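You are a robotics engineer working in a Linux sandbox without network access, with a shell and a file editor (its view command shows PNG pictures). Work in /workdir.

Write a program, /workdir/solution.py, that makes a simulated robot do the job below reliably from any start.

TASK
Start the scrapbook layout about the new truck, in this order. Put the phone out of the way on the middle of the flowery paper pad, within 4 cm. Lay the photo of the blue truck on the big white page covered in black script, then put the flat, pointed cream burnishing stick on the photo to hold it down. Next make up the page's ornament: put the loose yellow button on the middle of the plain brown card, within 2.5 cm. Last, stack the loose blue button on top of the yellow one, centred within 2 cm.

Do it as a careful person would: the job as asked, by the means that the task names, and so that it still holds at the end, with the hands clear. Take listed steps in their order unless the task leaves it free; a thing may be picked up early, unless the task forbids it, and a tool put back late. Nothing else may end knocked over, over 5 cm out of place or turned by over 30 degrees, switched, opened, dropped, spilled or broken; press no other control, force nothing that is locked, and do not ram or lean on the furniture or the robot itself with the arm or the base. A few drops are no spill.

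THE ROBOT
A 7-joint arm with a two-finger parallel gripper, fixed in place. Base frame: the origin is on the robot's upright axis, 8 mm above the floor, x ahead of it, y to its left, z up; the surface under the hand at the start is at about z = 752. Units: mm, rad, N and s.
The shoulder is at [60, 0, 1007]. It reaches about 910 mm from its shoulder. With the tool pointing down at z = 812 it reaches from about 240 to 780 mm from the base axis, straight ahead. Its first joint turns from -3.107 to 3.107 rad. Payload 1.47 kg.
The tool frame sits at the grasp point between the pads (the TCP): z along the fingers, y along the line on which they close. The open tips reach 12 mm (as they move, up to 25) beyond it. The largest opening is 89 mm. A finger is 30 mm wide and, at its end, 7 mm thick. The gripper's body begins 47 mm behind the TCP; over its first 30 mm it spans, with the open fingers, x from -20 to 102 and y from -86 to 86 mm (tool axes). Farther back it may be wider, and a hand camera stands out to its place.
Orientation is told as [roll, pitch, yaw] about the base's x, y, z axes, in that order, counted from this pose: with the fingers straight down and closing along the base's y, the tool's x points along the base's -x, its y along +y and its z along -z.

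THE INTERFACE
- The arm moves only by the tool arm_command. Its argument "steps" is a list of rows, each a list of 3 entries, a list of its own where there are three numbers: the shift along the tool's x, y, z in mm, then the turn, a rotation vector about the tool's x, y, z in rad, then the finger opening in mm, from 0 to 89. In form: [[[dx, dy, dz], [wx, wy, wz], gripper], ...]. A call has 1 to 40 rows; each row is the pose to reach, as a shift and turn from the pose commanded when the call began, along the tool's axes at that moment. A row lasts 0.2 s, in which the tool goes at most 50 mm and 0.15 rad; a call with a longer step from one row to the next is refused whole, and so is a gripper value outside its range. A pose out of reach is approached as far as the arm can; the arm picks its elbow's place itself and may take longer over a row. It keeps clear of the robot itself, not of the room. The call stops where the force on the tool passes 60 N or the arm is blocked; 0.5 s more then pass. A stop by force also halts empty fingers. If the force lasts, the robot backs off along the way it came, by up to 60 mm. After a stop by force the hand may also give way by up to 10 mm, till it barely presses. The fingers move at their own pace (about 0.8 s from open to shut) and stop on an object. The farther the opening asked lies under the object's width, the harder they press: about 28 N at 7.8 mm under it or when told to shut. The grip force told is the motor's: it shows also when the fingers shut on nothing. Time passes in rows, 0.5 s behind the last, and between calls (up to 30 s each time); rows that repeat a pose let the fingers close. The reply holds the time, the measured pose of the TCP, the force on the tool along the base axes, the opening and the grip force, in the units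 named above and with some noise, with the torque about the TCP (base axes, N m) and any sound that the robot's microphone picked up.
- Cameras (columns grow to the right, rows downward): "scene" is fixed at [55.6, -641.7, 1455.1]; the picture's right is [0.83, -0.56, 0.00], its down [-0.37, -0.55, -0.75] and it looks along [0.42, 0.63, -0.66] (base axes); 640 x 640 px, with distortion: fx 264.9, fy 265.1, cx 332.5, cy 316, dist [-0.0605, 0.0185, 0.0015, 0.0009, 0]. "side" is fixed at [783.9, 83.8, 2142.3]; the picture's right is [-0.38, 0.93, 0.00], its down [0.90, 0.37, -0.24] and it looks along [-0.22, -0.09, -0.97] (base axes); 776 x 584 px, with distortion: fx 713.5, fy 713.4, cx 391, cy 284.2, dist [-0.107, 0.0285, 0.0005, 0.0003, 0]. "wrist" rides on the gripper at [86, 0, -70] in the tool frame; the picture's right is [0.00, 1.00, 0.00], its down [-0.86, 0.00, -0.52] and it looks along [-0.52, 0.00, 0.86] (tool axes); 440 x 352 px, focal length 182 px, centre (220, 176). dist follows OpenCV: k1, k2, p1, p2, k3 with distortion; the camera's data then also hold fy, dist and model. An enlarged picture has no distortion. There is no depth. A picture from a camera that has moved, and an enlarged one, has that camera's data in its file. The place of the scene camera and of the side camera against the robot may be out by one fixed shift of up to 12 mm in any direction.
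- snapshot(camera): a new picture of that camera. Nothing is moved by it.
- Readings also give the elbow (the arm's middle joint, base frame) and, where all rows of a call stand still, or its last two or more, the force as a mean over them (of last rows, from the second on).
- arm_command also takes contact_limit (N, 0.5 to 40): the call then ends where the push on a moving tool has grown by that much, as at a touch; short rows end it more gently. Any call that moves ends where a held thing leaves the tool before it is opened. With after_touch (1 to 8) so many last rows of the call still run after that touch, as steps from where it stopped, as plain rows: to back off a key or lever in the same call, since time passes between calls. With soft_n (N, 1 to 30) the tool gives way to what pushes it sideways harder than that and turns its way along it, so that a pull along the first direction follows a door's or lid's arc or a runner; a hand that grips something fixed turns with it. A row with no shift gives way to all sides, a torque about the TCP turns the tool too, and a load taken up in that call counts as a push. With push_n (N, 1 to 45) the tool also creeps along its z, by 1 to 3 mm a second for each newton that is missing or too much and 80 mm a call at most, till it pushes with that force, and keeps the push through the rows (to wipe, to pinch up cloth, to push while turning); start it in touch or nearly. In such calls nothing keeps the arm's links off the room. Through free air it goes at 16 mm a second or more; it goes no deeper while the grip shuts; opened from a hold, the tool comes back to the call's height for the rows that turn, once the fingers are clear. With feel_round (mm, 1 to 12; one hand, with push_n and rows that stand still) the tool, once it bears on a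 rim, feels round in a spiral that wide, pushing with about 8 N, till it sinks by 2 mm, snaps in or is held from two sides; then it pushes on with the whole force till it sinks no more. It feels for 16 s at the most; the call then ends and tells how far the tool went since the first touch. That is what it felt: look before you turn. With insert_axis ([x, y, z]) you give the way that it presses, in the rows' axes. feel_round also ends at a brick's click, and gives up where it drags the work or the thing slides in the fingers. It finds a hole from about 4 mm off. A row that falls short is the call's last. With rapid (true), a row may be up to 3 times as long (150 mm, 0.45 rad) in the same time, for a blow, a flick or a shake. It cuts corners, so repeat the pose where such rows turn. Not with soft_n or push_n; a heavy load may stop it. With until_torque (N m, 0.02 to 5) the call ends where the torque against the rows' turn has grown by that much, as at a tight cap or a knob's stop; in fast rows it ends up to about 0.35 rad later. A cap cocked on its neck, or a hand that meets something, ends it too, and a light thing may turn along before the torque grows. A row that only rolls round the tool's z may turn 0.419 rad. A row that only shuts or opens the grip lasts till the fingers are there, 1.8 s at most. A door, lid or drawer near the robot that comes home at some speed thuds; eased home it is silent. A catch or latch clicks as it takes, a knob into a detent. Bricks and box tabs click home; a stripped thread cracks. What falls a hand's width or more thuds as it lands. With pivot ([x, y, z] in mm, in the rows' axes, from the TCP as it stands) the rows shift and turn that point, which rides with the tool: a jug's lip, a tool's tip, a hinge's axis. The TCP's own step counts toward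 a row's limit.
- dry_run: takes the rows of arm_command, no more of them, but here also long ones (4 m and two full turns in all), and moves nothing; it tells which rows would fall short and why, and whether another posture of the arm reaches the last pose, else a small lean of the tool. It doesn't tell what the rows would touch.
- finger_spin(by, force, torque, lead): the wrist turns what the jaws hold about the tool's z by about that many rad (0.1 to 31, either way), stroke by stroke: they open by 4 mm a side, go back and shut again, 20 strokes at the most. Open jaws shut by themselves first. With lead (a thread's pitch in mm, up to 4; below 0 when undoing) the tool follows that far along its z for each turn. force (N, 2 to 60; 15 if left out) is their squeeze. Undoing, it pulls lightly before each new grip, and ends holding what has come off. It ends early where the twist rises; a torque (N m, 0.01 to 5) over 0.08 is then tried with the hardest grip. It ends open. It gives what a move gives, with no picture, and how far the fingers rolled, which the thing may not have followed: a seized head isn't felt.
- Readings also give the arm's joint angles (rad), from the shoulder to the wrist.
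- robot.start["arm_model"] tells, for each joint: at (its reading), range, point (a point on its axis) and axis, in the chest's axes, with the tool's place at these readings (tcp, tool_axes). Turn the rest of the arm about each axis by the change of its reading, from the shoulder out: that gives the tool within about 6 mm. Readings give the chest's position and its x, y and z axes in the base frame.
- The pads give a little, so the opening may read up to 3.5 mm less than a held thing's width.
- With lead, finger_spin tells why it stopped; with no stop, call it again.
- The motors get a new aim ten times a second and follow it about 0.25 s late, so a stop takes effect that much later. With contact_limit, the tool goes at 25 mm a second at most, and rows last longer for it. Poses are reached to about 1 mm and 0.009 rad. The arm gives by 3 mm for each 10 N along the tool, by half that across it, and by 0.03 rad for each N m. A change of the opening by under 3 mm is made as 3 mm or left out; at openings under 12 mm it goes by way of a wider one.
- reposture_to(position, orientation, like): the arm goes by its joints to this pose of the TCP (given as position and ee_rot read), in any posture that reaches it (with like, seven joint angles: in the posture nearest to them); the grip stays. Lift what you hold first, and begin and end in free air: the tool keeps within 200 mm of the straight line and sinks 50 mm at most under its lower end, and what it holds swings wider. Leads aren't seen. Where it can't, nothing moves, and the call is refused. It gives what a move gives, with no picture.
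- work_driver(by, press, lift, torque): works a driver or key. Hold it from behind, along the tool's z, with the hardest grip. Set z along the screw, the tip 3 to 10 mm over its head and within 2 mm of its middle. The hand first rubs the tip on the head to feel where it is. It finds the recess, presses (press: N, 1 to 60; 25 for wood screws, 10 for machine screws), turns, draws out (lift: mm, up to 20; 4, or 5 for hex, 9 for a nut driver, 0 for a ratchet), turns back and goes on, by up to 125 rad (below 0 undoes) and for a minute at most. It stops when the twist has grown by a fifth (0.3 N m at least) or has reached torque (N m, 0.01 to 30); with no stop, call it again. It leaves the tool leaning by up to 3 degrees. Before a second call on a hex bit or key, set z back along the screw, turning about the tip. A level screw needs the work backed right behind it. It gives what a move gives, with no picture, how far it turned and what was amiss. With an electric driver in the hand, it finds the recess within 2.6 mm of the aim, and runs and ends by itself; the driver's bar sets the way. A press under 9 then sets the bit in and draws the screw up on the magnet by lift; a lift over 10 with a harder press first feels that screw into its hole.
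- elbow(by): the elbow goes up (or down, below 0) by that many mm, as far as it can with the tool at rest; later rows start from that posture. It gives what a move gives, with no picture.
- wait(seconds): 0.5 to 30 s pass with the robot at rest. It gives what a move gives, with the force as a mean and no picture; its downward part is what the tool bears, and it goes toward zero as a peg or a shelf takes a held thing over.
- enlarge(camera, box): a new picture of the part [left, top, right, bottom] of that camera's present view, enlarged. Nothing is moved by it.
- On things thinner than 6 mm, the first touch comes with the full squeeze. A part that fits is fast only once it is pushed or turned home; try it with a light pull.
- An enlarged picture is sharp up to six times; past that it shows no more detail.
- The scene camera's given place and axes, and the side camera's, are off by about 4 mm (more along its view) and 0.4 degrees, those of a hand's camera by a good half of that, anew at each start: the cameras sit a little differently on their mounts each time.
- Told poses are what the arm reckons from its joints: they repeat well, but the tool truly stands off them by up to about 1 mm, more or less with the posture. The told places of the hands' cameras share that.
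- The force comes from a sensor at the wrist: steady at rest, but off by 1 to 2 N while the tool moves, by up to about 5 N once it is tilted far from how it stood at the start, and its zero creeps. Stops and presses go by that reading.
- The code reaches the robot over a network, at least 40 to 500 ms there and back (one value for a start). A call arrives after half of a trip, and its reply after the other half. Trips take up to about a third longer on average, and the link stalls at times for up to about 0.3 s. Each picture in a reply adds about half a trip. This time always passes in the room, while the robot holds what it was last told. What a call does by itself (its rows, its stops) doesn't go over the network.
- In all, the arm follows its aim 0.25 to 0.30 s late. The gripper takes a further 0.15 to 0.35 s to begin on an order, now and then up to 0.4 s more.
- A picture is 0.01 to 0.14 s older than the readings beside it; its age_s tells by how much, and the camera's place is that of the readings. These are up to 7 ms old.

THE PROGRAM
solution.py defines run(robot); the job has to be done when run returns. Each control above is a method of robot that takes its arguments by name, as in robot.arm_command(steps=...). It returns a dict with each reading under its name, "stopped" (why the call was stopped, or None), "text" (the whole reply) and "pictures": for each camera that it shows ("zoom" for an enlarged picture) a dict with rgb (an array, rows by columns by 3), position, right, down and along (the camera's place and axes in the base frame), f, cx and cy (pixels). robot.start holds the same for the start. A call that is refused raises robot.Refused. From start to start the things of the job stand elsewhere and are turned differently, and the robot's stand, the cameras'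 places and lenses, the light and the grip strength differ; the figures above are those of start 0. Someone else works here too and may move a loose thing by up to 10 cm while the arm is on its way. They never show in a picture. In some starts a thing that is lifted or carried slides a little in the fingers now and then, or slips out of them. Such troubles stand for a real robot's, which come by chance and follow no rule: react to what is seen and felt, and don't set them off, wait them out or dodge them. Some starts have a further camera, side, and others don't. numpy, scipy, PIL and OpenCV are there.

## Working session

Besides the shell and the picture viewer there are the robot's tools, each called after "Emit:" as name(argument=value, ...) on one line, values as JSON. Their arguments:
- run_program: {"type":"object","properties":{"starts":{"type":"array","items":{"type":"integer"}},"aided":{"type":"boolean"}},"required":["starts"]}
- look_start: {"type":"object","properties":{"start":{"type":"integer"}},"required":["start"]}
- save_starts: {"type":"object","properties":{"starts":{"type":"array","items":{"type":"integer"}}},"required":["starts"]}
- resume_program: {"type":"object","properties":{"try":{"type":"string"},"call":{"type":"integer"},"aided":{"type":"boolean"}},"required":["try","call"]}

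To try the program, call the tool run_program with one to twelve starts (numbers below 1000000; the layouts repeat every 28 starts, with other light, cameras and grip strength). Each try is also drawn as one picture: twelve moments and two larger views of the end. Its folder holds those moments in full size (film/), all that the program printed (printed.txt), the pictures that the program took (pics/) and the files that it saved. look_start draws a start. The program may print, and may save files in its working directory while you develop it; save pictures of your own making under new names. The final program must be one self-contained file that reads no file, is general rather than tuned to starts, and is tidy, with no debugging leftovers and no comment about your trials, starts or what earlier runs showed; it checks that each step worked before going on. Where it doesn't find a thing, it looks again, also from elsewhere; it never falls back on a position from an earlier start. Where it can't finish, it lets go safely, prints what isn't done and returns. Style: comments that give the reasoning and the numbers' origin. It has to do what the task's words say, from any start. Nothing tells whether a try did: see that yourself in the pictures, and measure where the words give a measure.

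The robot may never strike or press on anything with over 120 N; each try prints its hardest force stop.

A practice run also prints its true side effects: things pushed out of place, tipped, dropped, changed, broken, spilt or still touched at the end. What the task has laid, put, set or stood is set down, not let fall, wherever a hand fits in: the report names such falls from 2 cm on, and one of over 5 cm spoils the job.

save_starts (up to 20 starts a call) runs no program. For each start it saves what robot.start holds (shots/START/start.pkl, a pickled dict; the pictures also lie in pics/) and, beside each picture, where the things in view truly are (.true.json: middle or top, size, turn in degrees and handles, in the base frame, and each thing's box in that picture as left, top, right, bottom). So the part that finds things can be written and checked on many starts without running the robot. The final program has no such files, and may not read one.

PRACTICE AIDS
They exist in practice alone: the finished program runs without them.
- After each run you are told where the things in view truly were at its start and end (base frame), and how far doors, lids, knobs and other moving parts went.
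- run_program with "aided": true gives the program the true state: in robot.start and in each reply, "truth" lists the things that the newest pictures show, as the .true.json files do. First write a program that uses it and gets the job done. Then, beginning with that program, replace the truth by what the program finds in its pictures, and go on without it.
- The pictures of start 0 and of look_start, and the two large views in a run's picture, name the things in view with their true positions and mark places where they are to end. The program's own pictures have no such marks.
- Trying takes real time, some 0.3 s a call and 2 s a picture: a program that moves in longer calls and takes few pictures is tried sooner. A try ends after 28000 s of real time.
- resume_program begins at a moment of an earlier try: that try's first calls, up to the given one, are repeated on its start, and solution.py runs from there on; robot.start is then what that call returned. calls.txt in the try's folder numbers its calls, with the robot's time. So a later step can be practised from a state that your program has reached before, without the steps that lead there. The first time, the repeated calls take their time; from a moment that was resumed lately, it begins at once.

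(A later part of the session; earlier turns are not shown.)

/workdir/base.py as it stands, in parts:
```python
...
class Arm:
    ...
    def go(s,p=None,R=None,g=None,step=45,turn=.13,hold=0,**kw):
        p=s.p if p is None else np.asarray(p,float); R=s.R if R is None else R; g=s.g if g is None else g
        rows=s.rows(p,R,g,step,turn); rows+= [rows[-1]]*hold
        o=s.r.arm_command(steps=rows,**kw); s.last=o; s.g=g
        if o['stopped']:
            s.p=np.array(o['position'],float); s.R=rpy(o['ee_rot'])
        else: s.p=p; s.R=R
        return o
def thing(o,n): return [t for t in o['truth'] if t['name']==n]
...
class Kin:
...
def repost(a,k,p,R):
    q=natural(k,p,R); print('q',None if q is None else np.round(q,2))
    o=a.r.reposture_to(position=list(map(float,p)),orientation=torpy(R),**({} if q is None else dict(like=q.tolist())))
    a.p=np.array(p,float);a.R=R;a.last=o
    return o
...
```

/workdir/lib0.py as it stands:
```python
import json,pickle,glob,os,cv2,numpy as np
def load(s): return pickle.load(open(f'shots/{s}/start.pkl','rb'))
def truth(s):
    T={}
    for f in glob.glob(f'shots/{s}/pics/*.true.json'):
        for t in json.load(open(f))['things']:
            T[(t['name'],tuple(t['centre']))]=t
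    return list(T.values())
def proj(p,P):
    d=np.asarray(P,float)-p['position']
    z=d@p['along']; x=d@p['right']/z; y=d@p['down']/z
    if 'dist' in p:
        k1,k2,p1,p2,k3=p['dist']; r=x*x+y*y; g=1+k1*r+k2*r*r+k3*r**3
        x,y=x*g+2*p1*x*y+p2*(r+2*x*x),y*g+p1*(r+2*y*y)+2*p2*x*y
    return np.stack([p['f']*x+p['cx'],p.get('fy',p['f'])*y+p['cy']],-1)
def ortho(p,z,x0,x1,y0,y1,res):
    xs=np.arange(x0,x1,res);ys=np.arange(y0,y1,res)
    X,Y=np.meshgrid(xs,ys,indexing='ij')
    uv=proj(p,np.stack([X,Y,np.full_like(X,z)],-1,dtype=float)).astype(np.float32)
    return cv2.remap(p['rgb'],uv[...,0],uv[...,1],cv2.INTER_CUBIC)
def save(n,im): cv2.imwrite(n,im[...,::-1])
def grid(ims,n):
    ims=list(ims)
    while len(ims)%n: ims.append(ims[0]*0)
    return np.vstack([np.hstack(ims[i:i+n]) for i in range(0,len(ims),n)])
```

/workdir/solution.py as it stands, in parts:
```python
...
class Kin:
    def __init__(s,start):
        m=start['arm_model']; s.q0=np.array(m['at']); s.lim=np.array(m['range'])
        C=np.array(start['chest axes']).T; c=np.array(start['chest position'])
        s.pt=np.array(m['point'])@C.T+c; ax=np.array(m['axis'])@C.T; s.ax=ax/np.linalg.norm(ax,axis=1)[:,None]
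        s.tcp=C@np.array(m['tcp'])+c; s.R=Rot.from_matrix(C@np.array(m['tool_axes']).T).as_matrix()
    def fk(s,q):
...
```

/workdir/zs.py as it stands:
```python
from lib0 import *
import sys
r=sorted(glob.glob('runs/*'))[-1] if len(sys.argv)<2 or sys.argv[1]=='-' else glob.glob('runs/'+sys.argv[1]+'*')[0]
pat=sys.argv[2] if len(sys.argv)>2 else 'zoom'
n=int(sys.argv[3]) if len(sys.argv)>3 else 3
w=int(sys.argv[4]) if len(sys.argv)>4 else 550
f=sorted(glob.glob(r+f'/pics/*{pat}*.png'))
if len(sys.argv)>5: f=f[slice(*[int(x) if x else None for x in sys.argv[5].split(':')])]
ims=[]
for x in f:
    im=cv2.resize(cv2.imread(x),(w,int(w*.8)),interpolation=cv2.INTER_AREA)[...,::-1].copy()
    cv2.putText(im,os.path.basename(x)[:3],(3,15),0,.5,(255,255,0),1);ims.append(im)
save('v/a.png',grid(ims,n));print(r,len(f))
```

View /workdir/v/a.png

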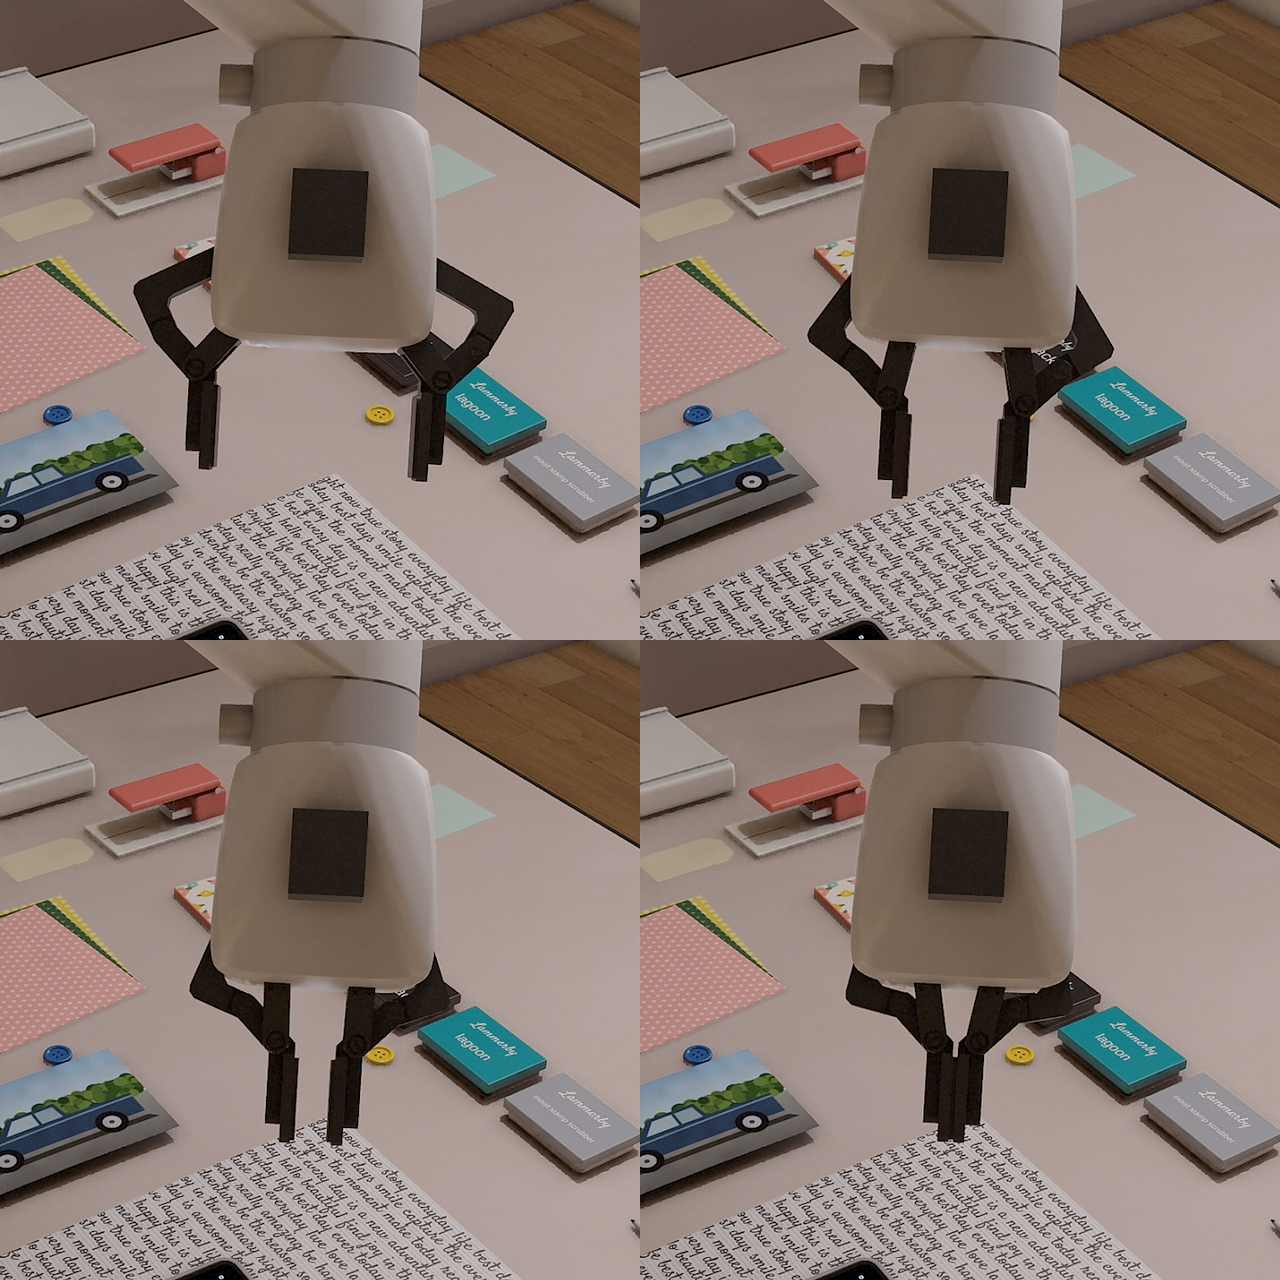

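```bash
cd /workdir; cat >> base.py <<'E'
def ext(g): return 25.2-54.6+np.sqrt(54.6**2-((g-18)/2)**2)
UP=np.array([0,0,1.])
def B(o): return f"t{o['t']} p{o['position']} r{o['ee_rot']} F{o['contact_force']} M{o['moment']} g{o['gripper_width']} {o['grasp_force']} {(o['stopped'] or '')[:70]}"
E
cat base.py > solution.py; cat >> solution.py <<'E'
def run(robot):
    a=Arm(robot);k=Kin(robot.start)
    ph=thing(robot.start,'truck photo')[0]; C=np.array(ph['own_corners']); c=C.mean(0)
    zt=751.3
    e=(C[0]+C[3])/2; d=c-e; d[2]=0; d/=np.linalg.norm(d)
    th=np.radians(50)
    z=d*np.sin(th)-UP*np.cos(th); u=d*np.cos(th)+UP*np.sin(th)
    R=np.c_[np.cross(u,z),u,z]
    if R[0,0]<0: R=R@np.diag([-1,-1,1])
    g=18
    def tcp(s,h,g=g):  # inner tip of lower finger s inside edge, h above the table
        p=e+s*d; p[2]=zt+h
        return p-ext(g)*z+u*g/2
    def pic():
        o=robot.enlarge(camera='wrist',box=[110,110,330,286]); t=thing(o,'truck photo'); print('   ',t and t[0]['own_corners'])
    repost(a,k,tcp(-12,120),R)
    a.go(tcp(-12,20),g=g,hold=2)
    o=a.go(tcp(-12,0),step=2,contact_limit=2);print(B(o)); h=o['position'][2]-tcp(0,0)[2];print('h',h)
    a.go(tcp(-12,h+.7));pic()
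    o=a.go(tcp(6,h+.7),step=4);print(B(o));pic()
    o=a.go(tcp(14,h+.7),step=4);print(B(o));pic()
    o=a.go(tcp(14,h+12),step=4);print(B(o));pic()
    o=a.go(tcp(14,h+12,6),g=0,step=2,hold=3);print(B(o));pic()
    o=a.go(tcp(14,h+50,6),step=8);print(B(o));pic()
    o=a.go(tcp(14,h+100,6),step=8);print(B(o));pic()
    o=robot.enlarge(camera='scene',box=[260,260,360,360])
    o=a.go(tcp(-60,h+130,6),step=8);print(B(o));pic()
    o=robot.enlarge(camera='scene',box=[260,260,360,360])
    o=robot.enlarge(camera='side',box=[380,220,580,380])
    print([t for t in o['truth']])
E
```

```text
(no output)
```

Emit:
run_program(starts=[0], aided=true)

```text
start 0: the program ran to its end; ended at 32 s after 22 calls; force stops 0; side effects: photo truck is still touched; picture: runs/006_start0/film.png
truly, at the start (base frame, mm): phone middle [425.0, -150.0, 757.0], turned 176.0 degrees; paper pad middle [753.0, 227.0, 755.0], turned 84.0 degrees; truck photo middle [440.0, 104.0, 763.0], its own corners [[367.0, 159.0, 762.0], [361.0, 58.0, 762.0], [513.0, 49.0, 762.0], [519.0, 150.0, 762.0]], 100% lying open; script scrapbook page middle [461.0, -139.0, 752.0], its own corners [[313.0, 19.0, 752.0], [304.0, -286.0, 752.0], [608.0, -296.0, 752.0], [618.0, 9.0, 752.0]], 100% lying open; paper burnisher middle [282.0, -4.0, 754.0], turned -107.0 degrees; button middle [684.0, 42.0, 753.0], turned 18.0 degrees; kraft card middle [348.0, 318.0, 752.0], its own corners [[297.0, 355.0, 752.0], [298.0, 279.0, 752.0], [400.0, 280.0, 752.0], [398.0, 356.0, 752.0]], 100% lying open; button middle [491.0, 174.0, 753.0], turned 8.0 degrees; pink dotted paper middle [510.0, 280.0, 753.0], its own corners [[429.0, 351.0, 753.0], [439.0, 199.0, 752.0], [591.0, 210.0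, 753.0], [581.0, 362.0, 753.0]], 100% lying open; green sprig paper middle [516.0, 288.0, 752.0], its own corners [[442.0, 366.0, 752.0], [439.0, 214.0, 752.0], [591.0, 211.0, 752.0], [594.0, 363.0, 752.0]], 100% lying open; yellow check paper middle [523.0, 296.0, 752.0], its own corners [[455.0, 380.0, 752.0], [439.0, 228.0, 752.0], [590.0, 212.0, 752.0], [606.0, 364.0, 752.0]], 100% lying open; embossing crank middle [544.0, 470.0, 875.0], turned to 0.0 degrees (shut 0.0, open 1440.0); black ink pad lid middle [745.0, 93.0, 763.0], turned -92.0 degrees; blank gift tag middle [627.0, 422.0, 752.0], its own corners [[657.0, 444.0, 752.0], [588.0, 446.0, 752.0], [587.0, 401.0, 752.0], [655.0, 399.0, 752.0]], 100% lying open; black ink pad middle [745.0, 93.0, 757.0], turned -92.0 degrees; paper pad's cover middle [755.0, 227.0, 758.0], turned to -0.0 degrees (shut 0.0, open 180.0)
truly, at the end (base frame, mm): phone middle [425.0, -150.0, 757.0], turned 176.0 degrees; paper pad middle [753.0, 227.0, 755.0], turned 84.0 degrees; truck photo middle [445.0, 180.0, 859.0], its own corners [[371.0, 223.0, 892.0], [367.0, 148.0, 823.0], [519.0, 138.0, 825.0], [523.0, 213.0, 894.0]], 86% lying open; script scrapbook page middle [461.0, -139.0, 752.0], its own corners [[313.0, 19.0, 752.0], [304.0, -286.0, 752.0], [608.0, -296.0, 752.0], [618.0, 9.0, 752.0]], 100% lying open; paper burnisher middle [282.0, -4.0, 754.0], turned -107.0 degrees; button middle [684.0, 42.0, 753.0], turned 18.0 degrees; kraft card middle [348.0, 318.0, 752.0], its own corners [[297.0, 355.0, 752.0], [298.0, 279.0, 752.0], [400.0, 280.0, 752.0], [398.0, 356.0, 752.0]], 100% lying open; button middle [491.0, 174.0, 753.0], turned 8.0 degrees; pink dotted paper middle [510.0, 280.0, 753.0], its own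 corners [[429.0, 351.0, 753.0], [439.0, 199.0, 752.0], [591.0, 210.0, 753.0], [581.0, 362.0, 753.0]], 100% lying open; green sprig paper middle [516.0, 288.0, 752.0], its own corners [[442.0, 366.0, 752.0], [439.0, 214.0, 752.0], [591.0, 211.0, 752.0], [594.0, 363.0, 752.0]], 100% lying open; yellow check paper middle [523.0, 296.0, 752.0], its own corners [[455.0, 380.0, 752.0], [439.0, 228.0, 752.0], [590.0, 212.0, 752.0], [606.0, 364.0, 752.0]], 100% lying open; eraser middle [440.0, 104.0, 757.0], turned -2.0 degrees; embossing crank middle [544.0, 470.0, 875.0], turned to 0.0 degrees (shut 0.0, open 1440.0); blank gift tag middle [627.0, 422.0, 752.0], its own corners [[657.0, 444.0, 752.0], [588.0, 446.0, 752.0], [587.0, 401.0, 752.0], [655.0, 399.0, 752.0]], 100% lying open; road trip stamp middle [305.0, 495.0, 764.0], turned -85.0 degrees; paper pad's cover middle [755.0, 227.0, 758.0], turned to -0.0 degrees (shut 0.0, open 180.0)
truly, parts that move: embossing crank turns from 0 (shut) to 1440 (open) degrees: 0 at the start, 0 to 0 on the way, 0 at the end; paper pad's cover turns from 0 (shut) to 180 (open) degrees: -0 at the start, -0 to -0 on the way, -0 at the end
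4.0, 42.0, 753.0], 'size': [22.0, 21.0, 4.0], 'yaw': 18.0, 'tilt': 0, 'foot_top_z': [751.0, 755.0]}, {'name': 'kraft card', 'centre': [348.0, 318.0, 752.0], 'corners': [[400.0, 280.0, 752.0], [398.0, 356.0, 752.0], [297.0, 355.0, 752.0], [298.0, 279.0, 752.0]], 'top_z': 752.0, 'own_corners': [[297.0, 355.0, 752.0], [298.0, 279.0, 752.0], [400.0, 280.0, 752.0], [398.0, 356.0, 752.0]], 'lies_open': 1.0}, {'name': 'button', 'centre': [491.0, 174.0, 753.0], 'size': [22.0, 21.0, 4.0], 'yaw': 8.0, 'tilt': 0, 'foot_top_z': [751.0, 755.0]}, {'name': 'pink dotted paper', 'centre': [510.0, 280.0, 753.0], 'corners': [[591.0, 210.0, 753.0], [581.0, 362.0, 753.0], [429.0, 351.0, 753.0], [439.0, 199.0, 752.0]], 'top_z': 753.0, 'own_corners': [[429.0, 351.0, 753.0], [439.0, 199.0, 752.0], [591.0, 210.0, 753.0], [581.0, 362.0, 753.0]], 'lies_open': 1.0}, {'name': 'green sprig paper', 'centre': [516.0, 288.0, 752.0], 'corners': [[591.0, 211.0, 752.0], [594.0, 363.0, 752.0], [442.0, 366.0, 752.0], [439.0, 214.0, 752.0]], 'top_z': 752.0, 'own_corners': [[442.0, 366.0, 752.0], [439.0, 214.0, 752.0], [591.0, 211.0, 752.0], [594.0, 363.0, 752.0]], 'lies_open': 1.0}, {'name': 'yellow check paper', 'centre': [523.0, 296.0, 752.0], 'corners': [[606.0, 364.0, 752.0], [455.0, 380.0, 752.0], [439.0, 228.0, 752.0], [590.0, 212.0, 752.0]], 'top_z': 752.0, 'own_corners': [[455.0, 380.0, 752.0], [439.0, 228.0, 752.0], [590.0, 212.0, 752.0], [606.0, 364.0, 752.0]], 'lies_open': 1.0}, {'name': 'eraser', 'centre': [440.0, 104.0, 757.0], 'size': [62.0, 22.0, 12.0], 'yaw': -2.0, 'tilt': 0, 'foot_top_z': [751.0, 763.0]}, {'name': 'embossing crank', 'centre': [544.0, 470.0, 875.0], 'handles': [[543.0, 449.0, 894.0]], 'moves': 'turns', 'axis': [-0.04, -1.0, 0.0], 'pivot': [545.0, 485.0, 839.0], 'now': 0.0, 'shut_open':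 [0.0, 1440.0]}, {'name': 'blank gift tag', 'centre': [627.0, 422.0, 752.0], 'corners': [[667.0, 408.0, 752.0], [668.0, 433.0, 752.0], [588.0, 446.0, 752.0], [587.0, 401.0, 752.0]], 'top_z': 752.0, 'own_corners': [[657.0, 444.0, 752.0], [588.0, 446.0, 752.0], [587.0, 401.0, 752.0], [655.0, 399.0, 752.0]], 'lies_open': 1.0}, {'name': 'road trip stamp', 'centre': [305.0, 495.0, 764.0], 'size': [44.0, 24.0, 26.0], 'yaw': -85.0, 'tilt': 0, 'foot_top_z': [751.0, 777.0]}, {'name': "paper pad's cover", 'centre': [755.0, 227.0, 758.0], 'handles': [[830.0, 219.0, 758.0]], 'moves': 'turns', 'axis': [-0.11, -0.99, 0.0], 'pivot': [678.0, 236.0, 758.0], 'now': -0.0, 'shut_open': [0.0, 180.0]}]
```

```bash
cd /workdir; cut -c1-250 $(ls -d runs/* | tail -1)/printed.txt; python3 zs.py - zoom 4 440
```

```text
q [ 0.75  0.42  0.    1.83 -0.56  1.61  1.  ]
t9.4 p[444.4, 179.9, 780.0] r[0.871, 0.0, 3.079] F[-0.2, -0.6, 0.5] M[-0.02, 0.0, 0.01] g18.0 0.1 stopped in row 9: the force on the tool changed by as much as was aske
h 5.60735224782843
    [[367.0, 159.0, 762.0], [361.0, 58.0, 762.0], [513.0, 49.0, 762.0], [519.0, 150.0, 762.0]]
t13.2 p[443.9, 161.7, 780.9] r[0.871, 0.002, 3.077] F[0.0, -0.4, -0.5] M[-0.02, 0.01, 0.0] g18.4 0.1 
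    [[368.0, 159.0, 762.0], [361.0, 58.0, 762.0], [513.0, 48.0, 762.0], [520.0, 149.0, 762.0]]
t15.1 p[443.1, 154.2, 781.3] r[0.871, 0.002, 3.079] F[0.0, -0.5, -0.7] M[-0.05, 0.0, 0.0] g18.4 0.0 
    [[367.0, 151.0, 763.0], [361.0, 50.0, 762.0], [513.0, 40.0, 761.0], [519.0, 142.0, 763.0]]
t17.3 p[442.8, 154.2, 792.0] r[0.871, 0.0, 3.079] F[0.0, -0.4, -0.8] M[-0.05, 0.01, 0.0] g18.4 0.1 
    [[367.0, 149.0, 773.0], [361.0, 50.0, 753.0], [513.0, 42.0, 752.0], [519.0, 141.0, 773.0]]
t20.2 p[443.5, 157.7, 787.6] r[0.871, 0.002, 3.079] F[-0.1, -0.3, 0.2] M[-0.03, 0.01, 0.0] g1.7 28.5 
    [[367.0, 150.0, 773.0], [361.0, 50.0, 761.0], [514.0, 42.0, 761.0], [519.0, 142.0, 773.0]]
t22.8 p[443.4, 157.4, 825.8] r[0.871, 0.0, 3.079] F[0.0, -0.4, -0.7] M[-0.04, 0.0, -0.01] g1.7 27.8 
    [[367.0, 148.0, 813.0], [362.0, 67.0, 752.0], [515.0, 59.0, 752.0], [519.0, 140.0, 814.0]]
t25.7 p[443.5, 157.6, 875.6] r[0.869, 0.002, 3.079] F[0.1, -0.5, -0.6] M[-0.01, 0.01, 0.0] g1.7 28.3 
    [[367.0, 149.0, 862.0], [363.0, 74.0, 793.0], [515.0, 64.0, 795.0], [519.0, 139.0, 864.0]]
t29.9 p[447.2, 231.8, 905.0] r[0.871, 0.0, 3.079] F[-0.1, -0.8, -0.7] M[0.01, -0.01, 0.01] g1.7 27.6 
    [[371.0, 223.0, 892.0], [367.0, 148.0, 823.0], [519.0, 138.0, 825.0], [523.0, 213.0, 894.0]]
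[{'name': 'phone', 'centre': [425.0, -150.0, 757.0], 'size': [81.0, 164.0, 11.0], 'yaw': 176.0, 'tilt': 0, 'foot_top_z': [752.0, 763.0]}, {'name': 'paper pad', 'centre': [753.0, 227.0, 755.0], 'size': [152.0, 154.0, 7.0], 'yaw': 84.0, 'tilt': 0, 'foo
runs/006_start0 11
```

View /workdir/v/a.png

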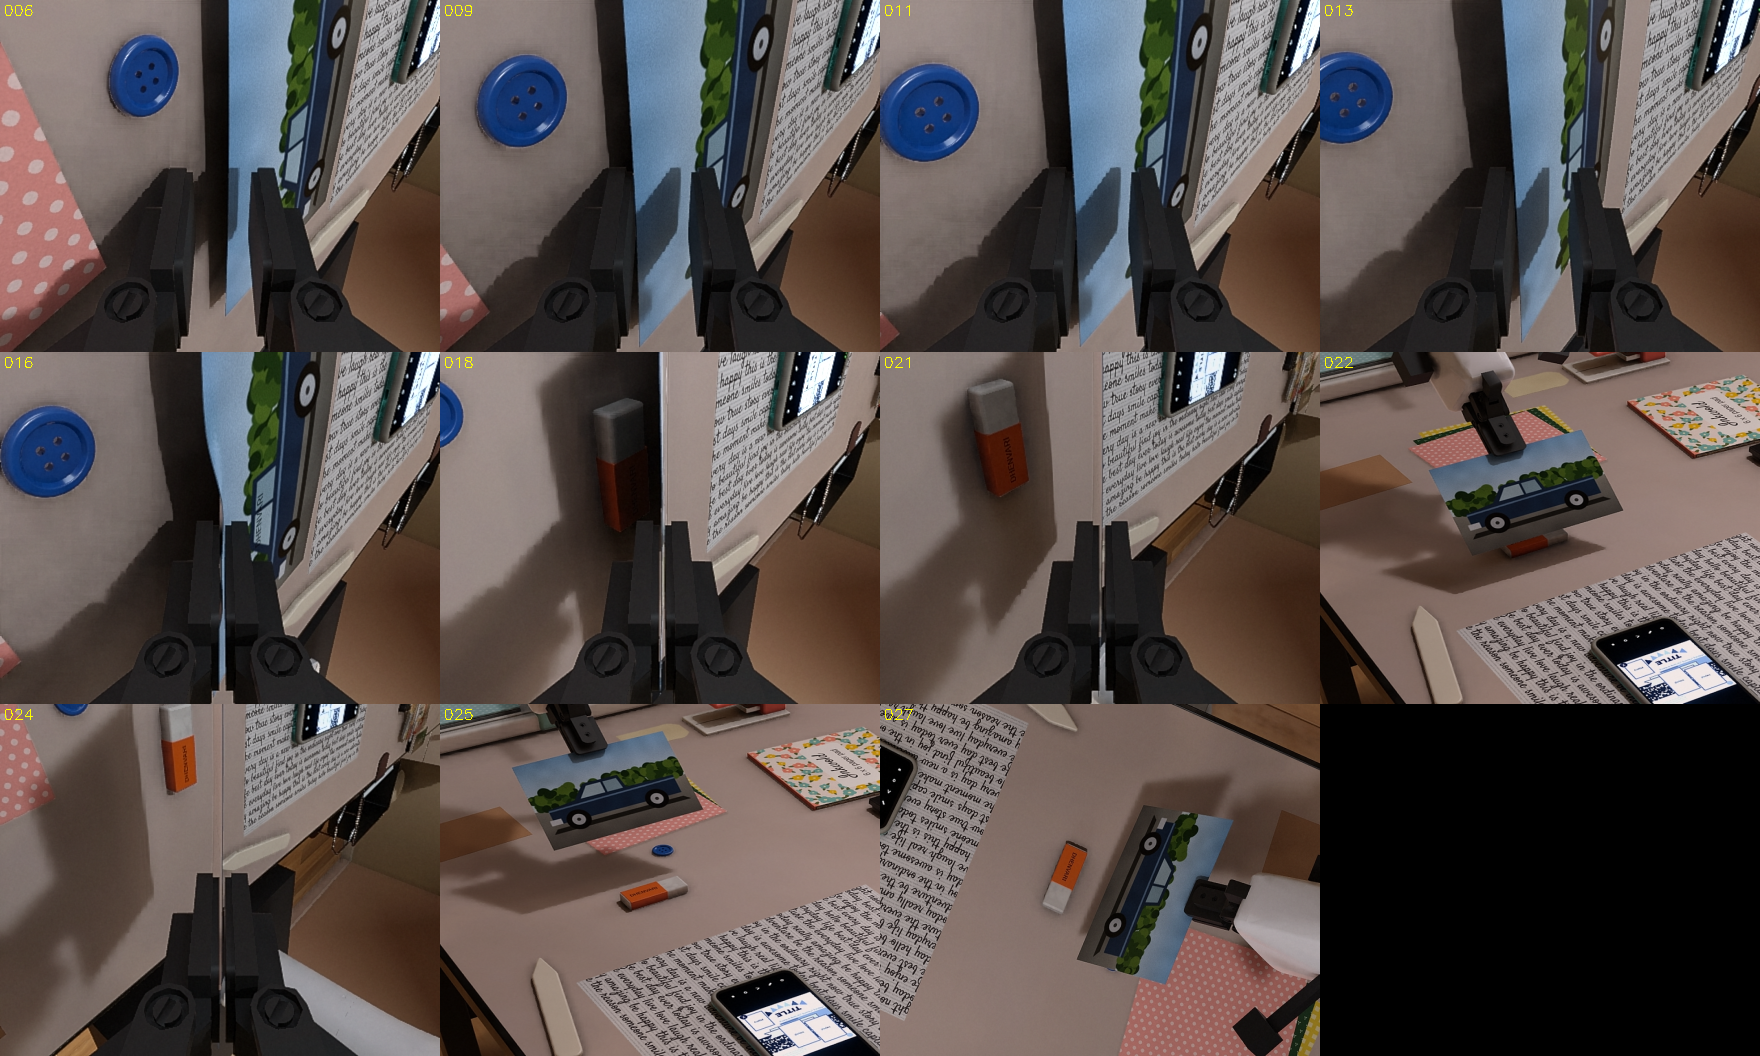

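```bash
cd /workdir; df -h . | tail -1; mkdir -p src; cat > src/a_arm.py <<'E'
from collections import namedtuple

import cv2
import numpy as np
from scipy.optimize import least_squares
from scipy.spatial.transform import Rotation

UP = np.array([0.0, 0.0, 1.0])
OPEN = 89.0


def wrap(angle):
    return (angle + np.pi) % (2 * np.pi) - np.pi


def unit(angle):
    return np.array([np.cos(angle), np.sin(angle), 0.0])


def at(point, z):
    return np.array([point[0], point[1], z], float)


def turn(vector):
    return cv2.Rodrigues(np.asarray(vector, float))[0]


def tip_length(opening):
    """How far the fingertips stand beyond the TCP. They swing on 54.6 mm links and are longest, 25.2 mm,
    at an opening of 18 mm (fitted to touches on a table at seven openings)."""
    return 25.2 - 54.6 + np.sqrt(54.6 ** 2 - (opening / 2 - 9) ** 2)


class Pose(namedtuple("Pose", "point heading lean")):
    """A TCP pose. heading: the bearing of the camera's side of the upright hand. lean: a level vector, the way
    that the fingers point off the vertical, its length being the angle."""

    @property
    def axes(self):
        return turn(np.cross(self.lean, UP)) @ turn(self.heading * UP) @ np.diag([1.0, -1.0, -1.0])

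    @staticmethod
    def from_axes(point, axes):
        sideways = at(axes[:, 2], 0)
        size = np.linalg.norm(sideways)
        lean = sideways * np.arctan2(size, -axes[2, 2]) / max(size, 1e-9)
        upright = turn(np.cross(UP, lean)) @ axes
        return Pose(np.array(point, float), np.arctan2(upright[1, 0], upright[0, 0]), lean)

    def shifted(self, by):
        return self._replace(point=self.point + by)

    def backed(self, by):
        return self.shifted(-by * self.axes[:, 2])


class Arm:
    TOLD_ZERO = np.diag([-1.0, 1.0, -1.0])  # the tool's axes at roll = pitch = yaw = 0

    def __init__(self, robot):
        self.robot, self.reply, self.opening = robot, robot.start, OPEN
        model = robot.start["arm_model"]
        chest, origin = np.array(robot.start["chest axes"]).T, np.array(robot.start["chest position"])
        self.zero, self.limits = np.array(model["at"]), np.array(model["range"])
        self.joint_points = np.array(model["point"]) @ chest.T + origin
        self.joint_axes = np.array(model["axis"]) @ chest.T
        self.tool = chest @ model["tcp"] + origin, chest @ np.array(model["tool_axes"]).T
        self.shoulder = at(self.joint_points[0], 0)

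    @property
    def pose(self):
        axes = Rotation.from_euler("xyz", self.reply["ee_rot"]).as_matrix() @ self.TOLD_ZERO
        return Pose.from_axes(self.reply["position"], axes)

    @property
    def width(self):
        return self.reply["gripper_width"]

    def polar(self, point):
        """Distance and bearing from the first joint's axis."""
        x, y = np.asarray(point[:2]) - self.shoulder[:2]
        return np.hypot(x, y), np.arctan2(y, x)

    def forward(self, joints):
        rotation, shift, points, axes = np.eye(3), np.zeros(3), [], []
        for point, axis, angle in zip(self.joint_points, self.joint_axes, joints - self.zero):
            points.append(rotation @ point + shift)
            axes.append(rotation @ axis)
            step = turn(axis * angle)
            shift = shift + rotation @ (point - step @ point)
            rotation = rotation @ step
        return rotation @ self.tool[0] + shift, rotation @ self.tool[1], np.array(points), np.array(axes)

    def posture(self, pose):
        """Joint angles for the pose with the elbow straight up (third joint at 0), or None if there are none."""
        bearing = self.polar(pose.point)[1]
        joints = np.array([bearing, 0.4, 0, 2.0, 0, 0.9, wrap(bearing - pose.heading)])
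        free, goal = [0, 1, 3, 4, 5, 6], pose.axes
        for _ in range(40):
            point, axes, points, hinges = self.forward(joints)
            error = np.r_[(pose.point - point) / 300, cv2.Rodrigues(goal @ axes.T)[0].ravel()]
            if np.linalg.norm(error) < 1e-3:
                return joints
            jacobian = np.vstack([np.cross(hinges, point - points).T / 300, hinges.T])[:, free]
            step = jacobian.T @ np.linalg.solve(jacobian @ jacobian.T + 5e-4 * np.eye(6), error)
            joints[free] += step * min(1, 0.4 / np.abs(step).max())
        return None

    def reaches(self, pose):
        """True where the pose leaves some room to each joint's stop, to the stretched elbow (0.4 rad) and to the
        straight wrist (0 rad), near which small moves need large turns."""
        joints = self.posture(pose)
        if joints is None or joints[3] < 0.65 or joints[5] < 0.2 or abs(joints[6]) > 2.8:
            return False
        return bool(np.all((joints > self.limits[:, 0] + 0.02) & (joints < self.limits[:, 1] - 0.02)))

    def unwind(self, pose):
        """Goes by the joints to the elbow-up posture. Only for poses high over the desk."""
        angles = Rotation.from_matrix(pose.axes @ self.TOLD_ZERO).as_euler("xyz")
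        self.reply = self.robot.reposture_to(position=pose.point.tolist(), orientation=angles.tolist(),
                                             like=self.posture(pose).tolist())

    def path(self, goal, stride):
        """Poses up to the goal, eased at both ends. The way curves round the shoulder, and the heading is counted
        from the outward bearing, so that the last joint never has to cross its stop, which faces the base."""
        def chart(pose):
            radius, bearing = self.polar(pose.point)
            return np.r_[radius, bearing, pose.point[2], wrap(pose.heading - bearing), turn(-bearing * UP) @ pose.lean]

        first, last = chart(self.pose), chart(goal)
        change = last - first
        length = np.linalg.norm(change[:3] * [1, max(first[0], last[0]), 1])
        angle = abs(change[1] + change[3]) + np.linalg.norm(change[4:]) + abs(change[1]) * 0.5
        count = int(np.ceil(1.3 * max(length / stride, angle / 0.14, 0.1)))
        share = np.arange(1, count + 1) / count
        share -= 0.3 * np.sin(2 * np.pi * share) / (2 * np.pi)
        return [Pose(at(self.shoulder + c[0] * unit(c[1]), c[2]), c[1] + c[3], turn(c[1] * UP) @ c[4:])
                for c in first + share[:, None] * change]

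    def move(self, goal, opening=None, stride=45.0, **options):
        """Moves to the goal by at most stride mm a row. Returns why the move stopped early, or None."""
        if opening is not None:
            self.opening = float(opening)
        poses = self.path(goal, stride)
        for first in range(0, len(poses), 40):
            here = self.pose
            back = here.axes.T
            rows = [[(back @ (pose.point - here.point)).tolist(),
                     Rotation.from_matrix(back @ pose.axes).as_rotvec().tolist(), self.opening]
                    for pose in poses[first:first + 40]]
            self.reply = self.robot.arm_command(steps=rows, **options)
            if self.reply["stopped"]:
                return self.reply["stopped"]
        return None

    def jaws(self, opening):
        self.opening = float(opening)
        self.reply = self.robot.arm_command(steps=[[[0, 0, 0], [0, 0, 0], self.opening]] * 3)
        return self.width
E
cat src/a_arm.py > solution.py; cat >> solution.py <<'E'
import pickle
def run(robot):
    a=Arm(robot); D=[]; T={}
    def keep(tag,o,cam):
        p=dict(o['pictures'][cam]); p['rgb']=cv2.imencode('.png',p['rgb'])[1]
        D.append(dict(tag=tag,pic=p,truth=o['truth'],pos=o['position'],rot=o['ee_rot'],g=o['gripper_width']))
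        for t in o['truth']: T[(t['name'],tuple(t['centre']))]=t
    def snap(tag): keep(tag,robot.snapshot(camera='wrist'),'wrist')
    def zoom(tag,box): keep(tag,robot.enlarge(camera='wrist',box=box),'zoom')
    def go(p):
        s=a.move(p); e=np.linalg.norm(a.pose.point-p.point)
        if s or e>3: print('short',s,e,p,a.reply['joint angles'])
    for t in robot.start['truth']: T[(t['name'],tuple(t['centre']))]=t
    a.move(a.pose._replace(point=at(a.pose.point,1080)))
    views=[(b,500,1070,.54) for b in (-.45,.25,.95)]+[(b,380,1090,0) for b in (.95,.25,-.45)]
    for i,(b,r,z,l) in enumerate(views):
        p=Pose(at(a.shoulder+r*unit(b),z),b,l*unit(b))
        if i==0: a.unwind(p)
        else: go(p)
        snap('survey')
    L=list(T.values())
    get=lambda n:[t for t in L if t['name']==n]
    pg=np.array(get('script scrapbook page')[0]['centre']); b=a.polar(pg)[1]; zt=pg[2]
    for h,l in ((-1.57,0),(0,0),(1.57,0),(1.57,.5)):
        go(Pose(pg+160*UP,b+h,l*unit(b+h)).shifted(-l*160*unit(b+h))); zoom('calib',[110,40,330,216])
    for n in ('phone','truck photo','paper burnisher','kraft card','button','paper pad'):
        for t in get(n):
            c=np.array(t['centre']); b=a.polar(c)[1]
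            for l in (0,.1,.2,.3,.4,.5,.6,-.1,-.2,-.3):
                p=Pose(at(c,zt+25),b,l*unit(b))
                if a.reaches(p.backed(170)) and a.reaches(p.backed(30)): break
            go(p.backed(170)); zoom('close '+n,[88,0,352,211])
            if n in('phone','paper burnisher','button'):
                go(p.backed(40)); snap('hover '+n); go(p.backed(170))
    print(a.reply['joint angles'])
    pickle.dump(dict(D=D,T=L),open('data.pkl','wb'))
E
```

```text
/dev/vda        252G  1.6G   80G   2% /
```

Emit:
run_program(starts=[0,1,3,7,8,14,16,19,21,25,26,4], aided=true)

```text
start 0: the program crashed; ended at 6 s after 3 calls; force stops 0; side effects: none; picture: runs/007_start0/film.png
truly, at the start (base frame, mm): phone middle [425.0, -150.0, 757.0], turned 176.0 degrees; paper pad middle [753.0, 227.0, 755.0], turned 84.0 degrees; truck photo middle [440.0, 104.0, 763.0], its own corners [[367.0, 159.0, 762.0], [361.0, 58.0, 762.0], [513.0, 49.0, 762.0], [519.0, 150.0, 762.0]], 100% lying open; script scrapbook page middle [461.0, -139.0, 752.0], its own corners [[313.0, 19.0, 752.0], [304.0, -286.0, 752.0], [608.0, -296.0, 752.0], [618.0, 9.0, 752.0]], 100% lying open; paper burnisher middle [282.0, -4.0, 754.0], turned -107.0 degrees; button middle [684.0, 42.0, 753.0], turned 18.0 degrees; kraft card middle [348.0, 318.0, 752.0], its own corners [[297.0, 355.0, 752.0], [298.0, 279.0, 752.0], [400.0, 280.0, 752.0], [398.0, 356.0, 752.0]], 100% lying open; button middle [491.0, 174.0, 753.0], turned 8.0 degrees; pink dotted paper middle [510.0, 280.0, 753.0], its own corners [[429.0, 351.0, 753.0], [439.0, 199.0, 752.0], [591.0, 210.0, 753.0], [581.0, 362.0, 753.0]], 100% lying open; green sprig paper middle [516.0, 288.0, 752.0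], its own corners [[442.0, 366.0, 752.0], [439.0, 214.0, 752.0], [591.0, 211.0, 752.0], [594.0, 363.0, 752.0]], 100% lying open; yellow check paper middle [523.0, 296.0, 752.0], its own corners [[455.0, 380.0, 752.0], [439.0, 228.0, 752.0], [590.0, 212.0, 752.0], [606.0, 364.0, 752.0]], 100% lying open; embossing crank middle [544.0, 470.0, 875.0], turned to 0.0 degrees (shut 0.0, open 1440.0); black ink pad lid middle [745.0, 93.0, 763.0], turned -92.0 degrees; blank gift tag middle [627.0, 422.0, 752.0], its own corners [[657.0, 444.0, 752.0], [588.0, 446.0, 752.0], [587.0, 401.0, 752.0], [655.0, 399.0, 752.0]], 100% lying open; black ink pad middle [745.0, 93.0, 757.0], turned -92.0 degrees; paper pad's cover middle [755.0, 227.0, 758.0], turned to -0.0 degrees (shut 0.0, open 180.0)
truly, at the end (base frame, mm): phone middle [425.0, -150.0, 757.0], turned 176.0 degrees; paper pad middle [753.0, 227.0, 755.0], turned 84.0 degrees; truck photo middle [440.0, 104.0, 763.0], its own corners [[367.0, 159.0, 762.0], [361.0, 58.0, 762.0], [513.0, 49.0, 762.0], [519.0, 150.0, 762.0]], 100% lying open; script scrapbook page middle [461.0, -139.0, 752.0], its own corners [[313.0, 19.0, 752.0], [304.0, -286.0, 752.0], [608.0, -296.0, 752.0], [618.0, 9.0, 752.0]], 100% lying open; paper burnisher middle [282.0, -4.0, 754.0], turned -107.0 degrees; button middle [684.0, 42.0, 753.0], turned 18.0 degrees; kraft card middle [348.0, 318.0, 752.0], its own corners [[297.0, 355.0, 752.0], [298.0, 279.0, 752.0], [400.0, 280.0, 752.0], [398.0, 356.0, 752.0]], 100% lying open; button middle [491.0, 174.0, 753.0], turned 8.0 degrees; coffee mug middle [536.0, -443.0, 798.0], turned -96.0 degrees; journaling pen middle [705.0, -256.0, 756.0], turned -89.0 degrees; pencil middle [734.0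, -267.0, 755.0], turned -93.0 degrees; stamp cleaning pad lid middle [738.0, -97.0, 763.0], turned -92.0 degrees; stylus middle [763.0, -258.0, 755.0], turned -91.0 degrees; cream paper strip middle [417.0, -501.0, 764.0], its own corners [[342.0, -486.0, 764.0], [341.0, -503.0, 764.0], [493.0, -515.0, 764.0], [494.0, -498.0, 764.0]], 100% lying open; teal ink pad lid middle [742.0, -2.0, 763.0], turned -92.0 degrees; paper ticket middle [508.0, -536.0, 764.0], its own corners [[487.0, -527.0, 765.0], [486.0, -542.0, 765.0], [528.0, -545.0, 762.0], [529.0, -529.0, 762.0]], 100% lying open
truly, parts that move: embossing crank turns from 0 (shut) to 1440 (open) degrees: 0 at the start, 0 to 0 on the way, 0 at the end; paper pad's cover turns from 0 (shut) to 180 (open) degrees: -0 at the start, -0 to -0 on the way, -0 at the end
Traceback (most recent call last):
  File "solution.py", line 179, in run
    snap('survey')
    ~~~~^^^^^^^^^^
  File "solution.py", line 167, in snap
    def snap(tag): keep(tag,robot.snapshot(camera='wrist'),'wrist')
                   ~~~~^^^^^^^^^^^^^^^^^^^^^^^^^^^^^^^^^^^^^^^^^^^^
  File "solution.py", line 165, in keep
    D.append(dict(tag=tag,pic=p,truth=o['truth'],pos=o['position'],rot=o['ee_rot'],g=o['gripper_width']))
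                                                     ~^^^^^^^^^^^^
KeyError: 'position'

start 1: the program crashed; ended at 6 s after 3 calls; force stops 0; side effects: none; picture: runs/007_start1/film.png
truly, at the start (base frame, mm): phone middle [426.0, -293.0, 767.0], turned 162.0 degrees; paper pad middle [730.0, 305.0, 764.0], turned 89.0 degrees; truck photo middle [484.0, 137.0, 773.0], its own corners [[405.0, 183.0, 772.0], [411.0, 82.0, 772.0], [563.0, 91.0, 772.0], [557.0, 192.0, 772.0]], 100% lying open; script scrapbook page middle [533.0, -101.0, 761.0], its own corners [[368.0, 37.0, 761.0], [394.0, -266.0, 761.0], [697.0, -240.0, 761.0], [671.0, 63.0, 761.0]], 100% lying open; paper burnisher middle [365.0, 183.0, 764.0], turned 148.0 degrees; button middle [619.0, 101.0, 763.0], turned 101.0 degrees; kraft card middle [368.0, 338.0, 761.0], its own corners [[313.0, 370.0, 761.0], [323.0, 294.0, 761.0], [423.0, 307.0, 761.0], [413.0, 383.0, 761.0]], 100% lying open; button middle [677.0, 126.0, 763.0], turned 49.0 degrees; coffee mug middle [642.0, -395.0, 808.0], turned -89.0 degrees; cream paper strip middle [531.0, -466.0, 774.0], its own corners [[455.0, -461.0, 774.0], [455.0, -477.0, 774.0], [608.0, -472.0, 774.0], [607.0, -455.0, 774.0]], 100% lying open; yellow honeycomb tag middle [476.0, -475.0, 775.0], its own corners [[472.0, -458.0, 774.0], [467.0, -492.0, 775.0], [484.0, -492.0, 775.0], [481.0, -458.0, 774.0]], 100% lying open; floral die cut middle [450.0, -485.0, 775.0], its own corners [[441.0, -464.0, 775.0], [439.0, -506.0, 775.0], [458.0, -507.0, 775.0], [460.0, -465.0, 775.0]], 100% lying open; narrow paper strip middle [439.0, -483.0, 774.0], its own corners [[390.0, -474.0, 773.0], [389.0, -483.0, 772.0], [489.0,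 -492.0, 774.0], [489.0, -484.0, 774.0]], 100% lying open; orange paper strip middle [474.0, -503.0, 775.0], its own corners [[427.0, -498.0, 776.0], [427.0, -509.0, 776.0], [522.0, -507.0, 775.0], [522.0, -496.0, 775.0]], 100% lying open; long white offcut middle [310.0, -435.0, 760.0], its own corners [[295.0, -357.0, 760.0], [316.0, -514.0, 760.0], [325.0, -512.0, 760.0], [304.0, -356.0, 760.0]], 100% lying open; journaling pen middle [789.0, -190.0, 765.0], turned -82.0 degrees
truly, at the end (base frame, mm): phone middle [426.0, -293.0, 767.0], turned 162.0 degrees; paper pad middle [730.0, 305.0, 764.0], turned 89.0 degrees; truck photo middle [484.0, 137.0, 773.0], its own corners [[405.0, 183.0, 772.0], [411.0, 82.0, 772.0], [563.0, 91.0, 772.0], [557.0, 192.0, 772.0]], 100% lying open; script scrapbook page middle [533.0, -101.0, 761.0], its own corners [[368.0, 37.0, 761.0], [394.0, -266.0, 761.0], [697.0, -240.0, 761.0], [671.0, 63.0, 761.0]], 100% lying open; paper burnisher middle [365.0, 183.0, 764.0], turned 148.0 degrees; button middle [619.0, 101.0, 763.0], turned 101.0 degrees; kraft card middle [368.0, 338.0, 761.0], its own corners [[313.0, 370.0, 761.0], [323.0, 294.0, 761.0], [423.0, 307.0, 761.0], [413.0, 383.0, 761.0]], 100% lying open; button middle [677.0, 126.0, 763.0], turned 49.0 degrees; coffee mug middle [642.0, -395.0, 808.0], turned -89.0 degrees; cream paper strip middle [531.0, -466.0, 774.0], its own corners [[455.0, -461.0, 774.0], [455.0, -477.0, 774.0], [608.0, -472.0, 774.0], [607.0, -455.0, 774.0]], 100% lying open; yellow honeycomb tag middle [476.0, -475.0, 775.0], its own corners [[472.0, -458.0, 774.0], [467.0, -492.0, 775.0], [484.0, -492.0, 775.0], [481.0, -458.0, 774.0]], 100% lying open; floral die cut middle [450.0, -485.0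, 775.0], its own corners [[441.0, -464.0, 775.0], [439.0, -506.0, 775.0], [458.0, -507.0, 775.0], [460.0, -465.0, 775.0]], 100% lying open; narrow paper strip middle [439.0, -483.0, 774.0], its own corners [[390.0, -474.0, 773.0], [389.0, -483.0, 772.0], [489.0, -492.0, 774.0], [489.0, -484.0, 774.0]], 100% lying open; orange paper strip middle [474.0, -503.0, 775.0], its own corners [[427.0, -498.0, 776.0], [427.0, -509.0, 776.0], [522.0, -507.0, 775.0], [522.0, -496.0, 775.0]], 100% lying open; journaling pen middle [789.0, -190.0, 765.0], turned -82.0 degrees; gear lever photo middle [536.0, -516.0, 778.0], its own corners [[457.0, -471.0, 780.0], [464.0, -572.0, 776.0], [616.0, -562.0, 776.0], [609.0, -460.0, 780.0]], 100% lying open
Traceback (most recent call last):
  File "solution.py", line 179, in run
    snap('survey')
    ~~~~^^^^^^^^^^
  File "solution.py", line 167, in snap
    def snap(tag): keep(tag,robot.snapshot(camera='wrist'),'wrist')
                   ~~~~^^^^^^^^^^^^^^^^^^^^^^^^^^^^^^^^^^^^^^^^^^^^
  File "solution.py", line 165, in keep
    D.append(dict(tag=tag,pic=p,truth=o['truth'],pos=o['position'],rot=o['ee_rot'],g=o['gripper_width']))
                                                     ~^^^^^^^^^^^^
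KeyError: 'position'

start 3: the program crashed; ended at 5 s after 3 calls; force stops 0; side effects: none; picture: runs/007_start3/film.png
truly, at the start (base frame, mm): phone middle [590.0, -215.0, 774.0], turned -98.0 degrees; paper pad middle [771.0, 231.0, 772.0], turned -94.0 degrees; truck photo middle [503.0, 75.0, 780.0], its own corners [[432.0, 133.0, 779.0], [422.0, 32.0, 779.0], [574.0, 17.0, 779.0], [584.0, 118.0, 779.0]], 100% lying open; script scrapbook page middle [514.0, -168.0, 769.0], its own corners [[373.0, -6.0, 769.0], [352.0, -310.0, 769.0], [656.0, -330.0, 769.0], [677.0, -26.0, 769.0]], 100% lying open; paper burnisher middle [431.0, 156.0, 771.0], turned -2.0 degrees; button middle [670.0, 33.0, 770.0], turned -94.0 degrees; kraft card middle [419.0, 292.0, 769.0], its own corners [[369.0, 331.0, 769.0], [367.0, 255.0, 769.0], [469.0, 253.0, 769.0], [470.0, 329.0, 769.0]], 100% lying open; button middle [665.0, 103.0, 770.0], turned -94.0 degrees; yellow honeycomb tag middle [402.0, -528.0, 782.0], its own corners [[400.0, -511.0, 781.0], [391.0, -544.0, 783.0], [407.0, -547.0, 783.0], [409.0, -512.0, 781.0]], 100% lying open; narrow paper strip middle [364.0, -531.0, 781.0], its own corners [[317.0, -515.0, 780.0], [315.0, -523.0, 780.0], [411.0, -548.0, 781.0], [413.0, -540.0, 781.0]], 100% lying open; floral die cut middle [374.0, -535.0, 782.0], its own corners [[369.0, -512.0, 782.0], [360.0, -553.0, 782.0], [379.0, -557.0, 782.0], [388.0, -516.0, 783.0]], 100% lying open; coffee mug middle [578.0, -475.0, 815.0], turned -98.0 degrees; cream paper strip middle [457.0, -528.0, 781.0], its own corners [[383.0, -511.0, 781.0], [381.0, -528.0, 781.0], [532.0, -545.0, 781.0], [534.0, -529.0, 781.0]], 100% lying open; long white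 offcut middle [243.0, -463.0, 767.0], its own corners [[240.0, -384.0, 767.0], [238.0, -542.0, 767.0], [247.0, -542.0, 767.0], [249.0, -384.0, 767.0]], 100% lying open; sage flowered scrap middle [327.0, -541.0, 780.0], its own corners [[312.0, -522.0, 779.0], [307.0, -554.0, 779.0], [343.0, -559.0, 781.0], [347.0, -528.0, 780.0]], 100% lying open; orange paper strip middle [395.0, -555.0, 783.0], its own corners [[349.0, -543.0, 783.0], [348.0, -554.0, 783.0], [442.0, -568.0, 782.0], [443.0, -557.0, 782.0]], 100% lying open
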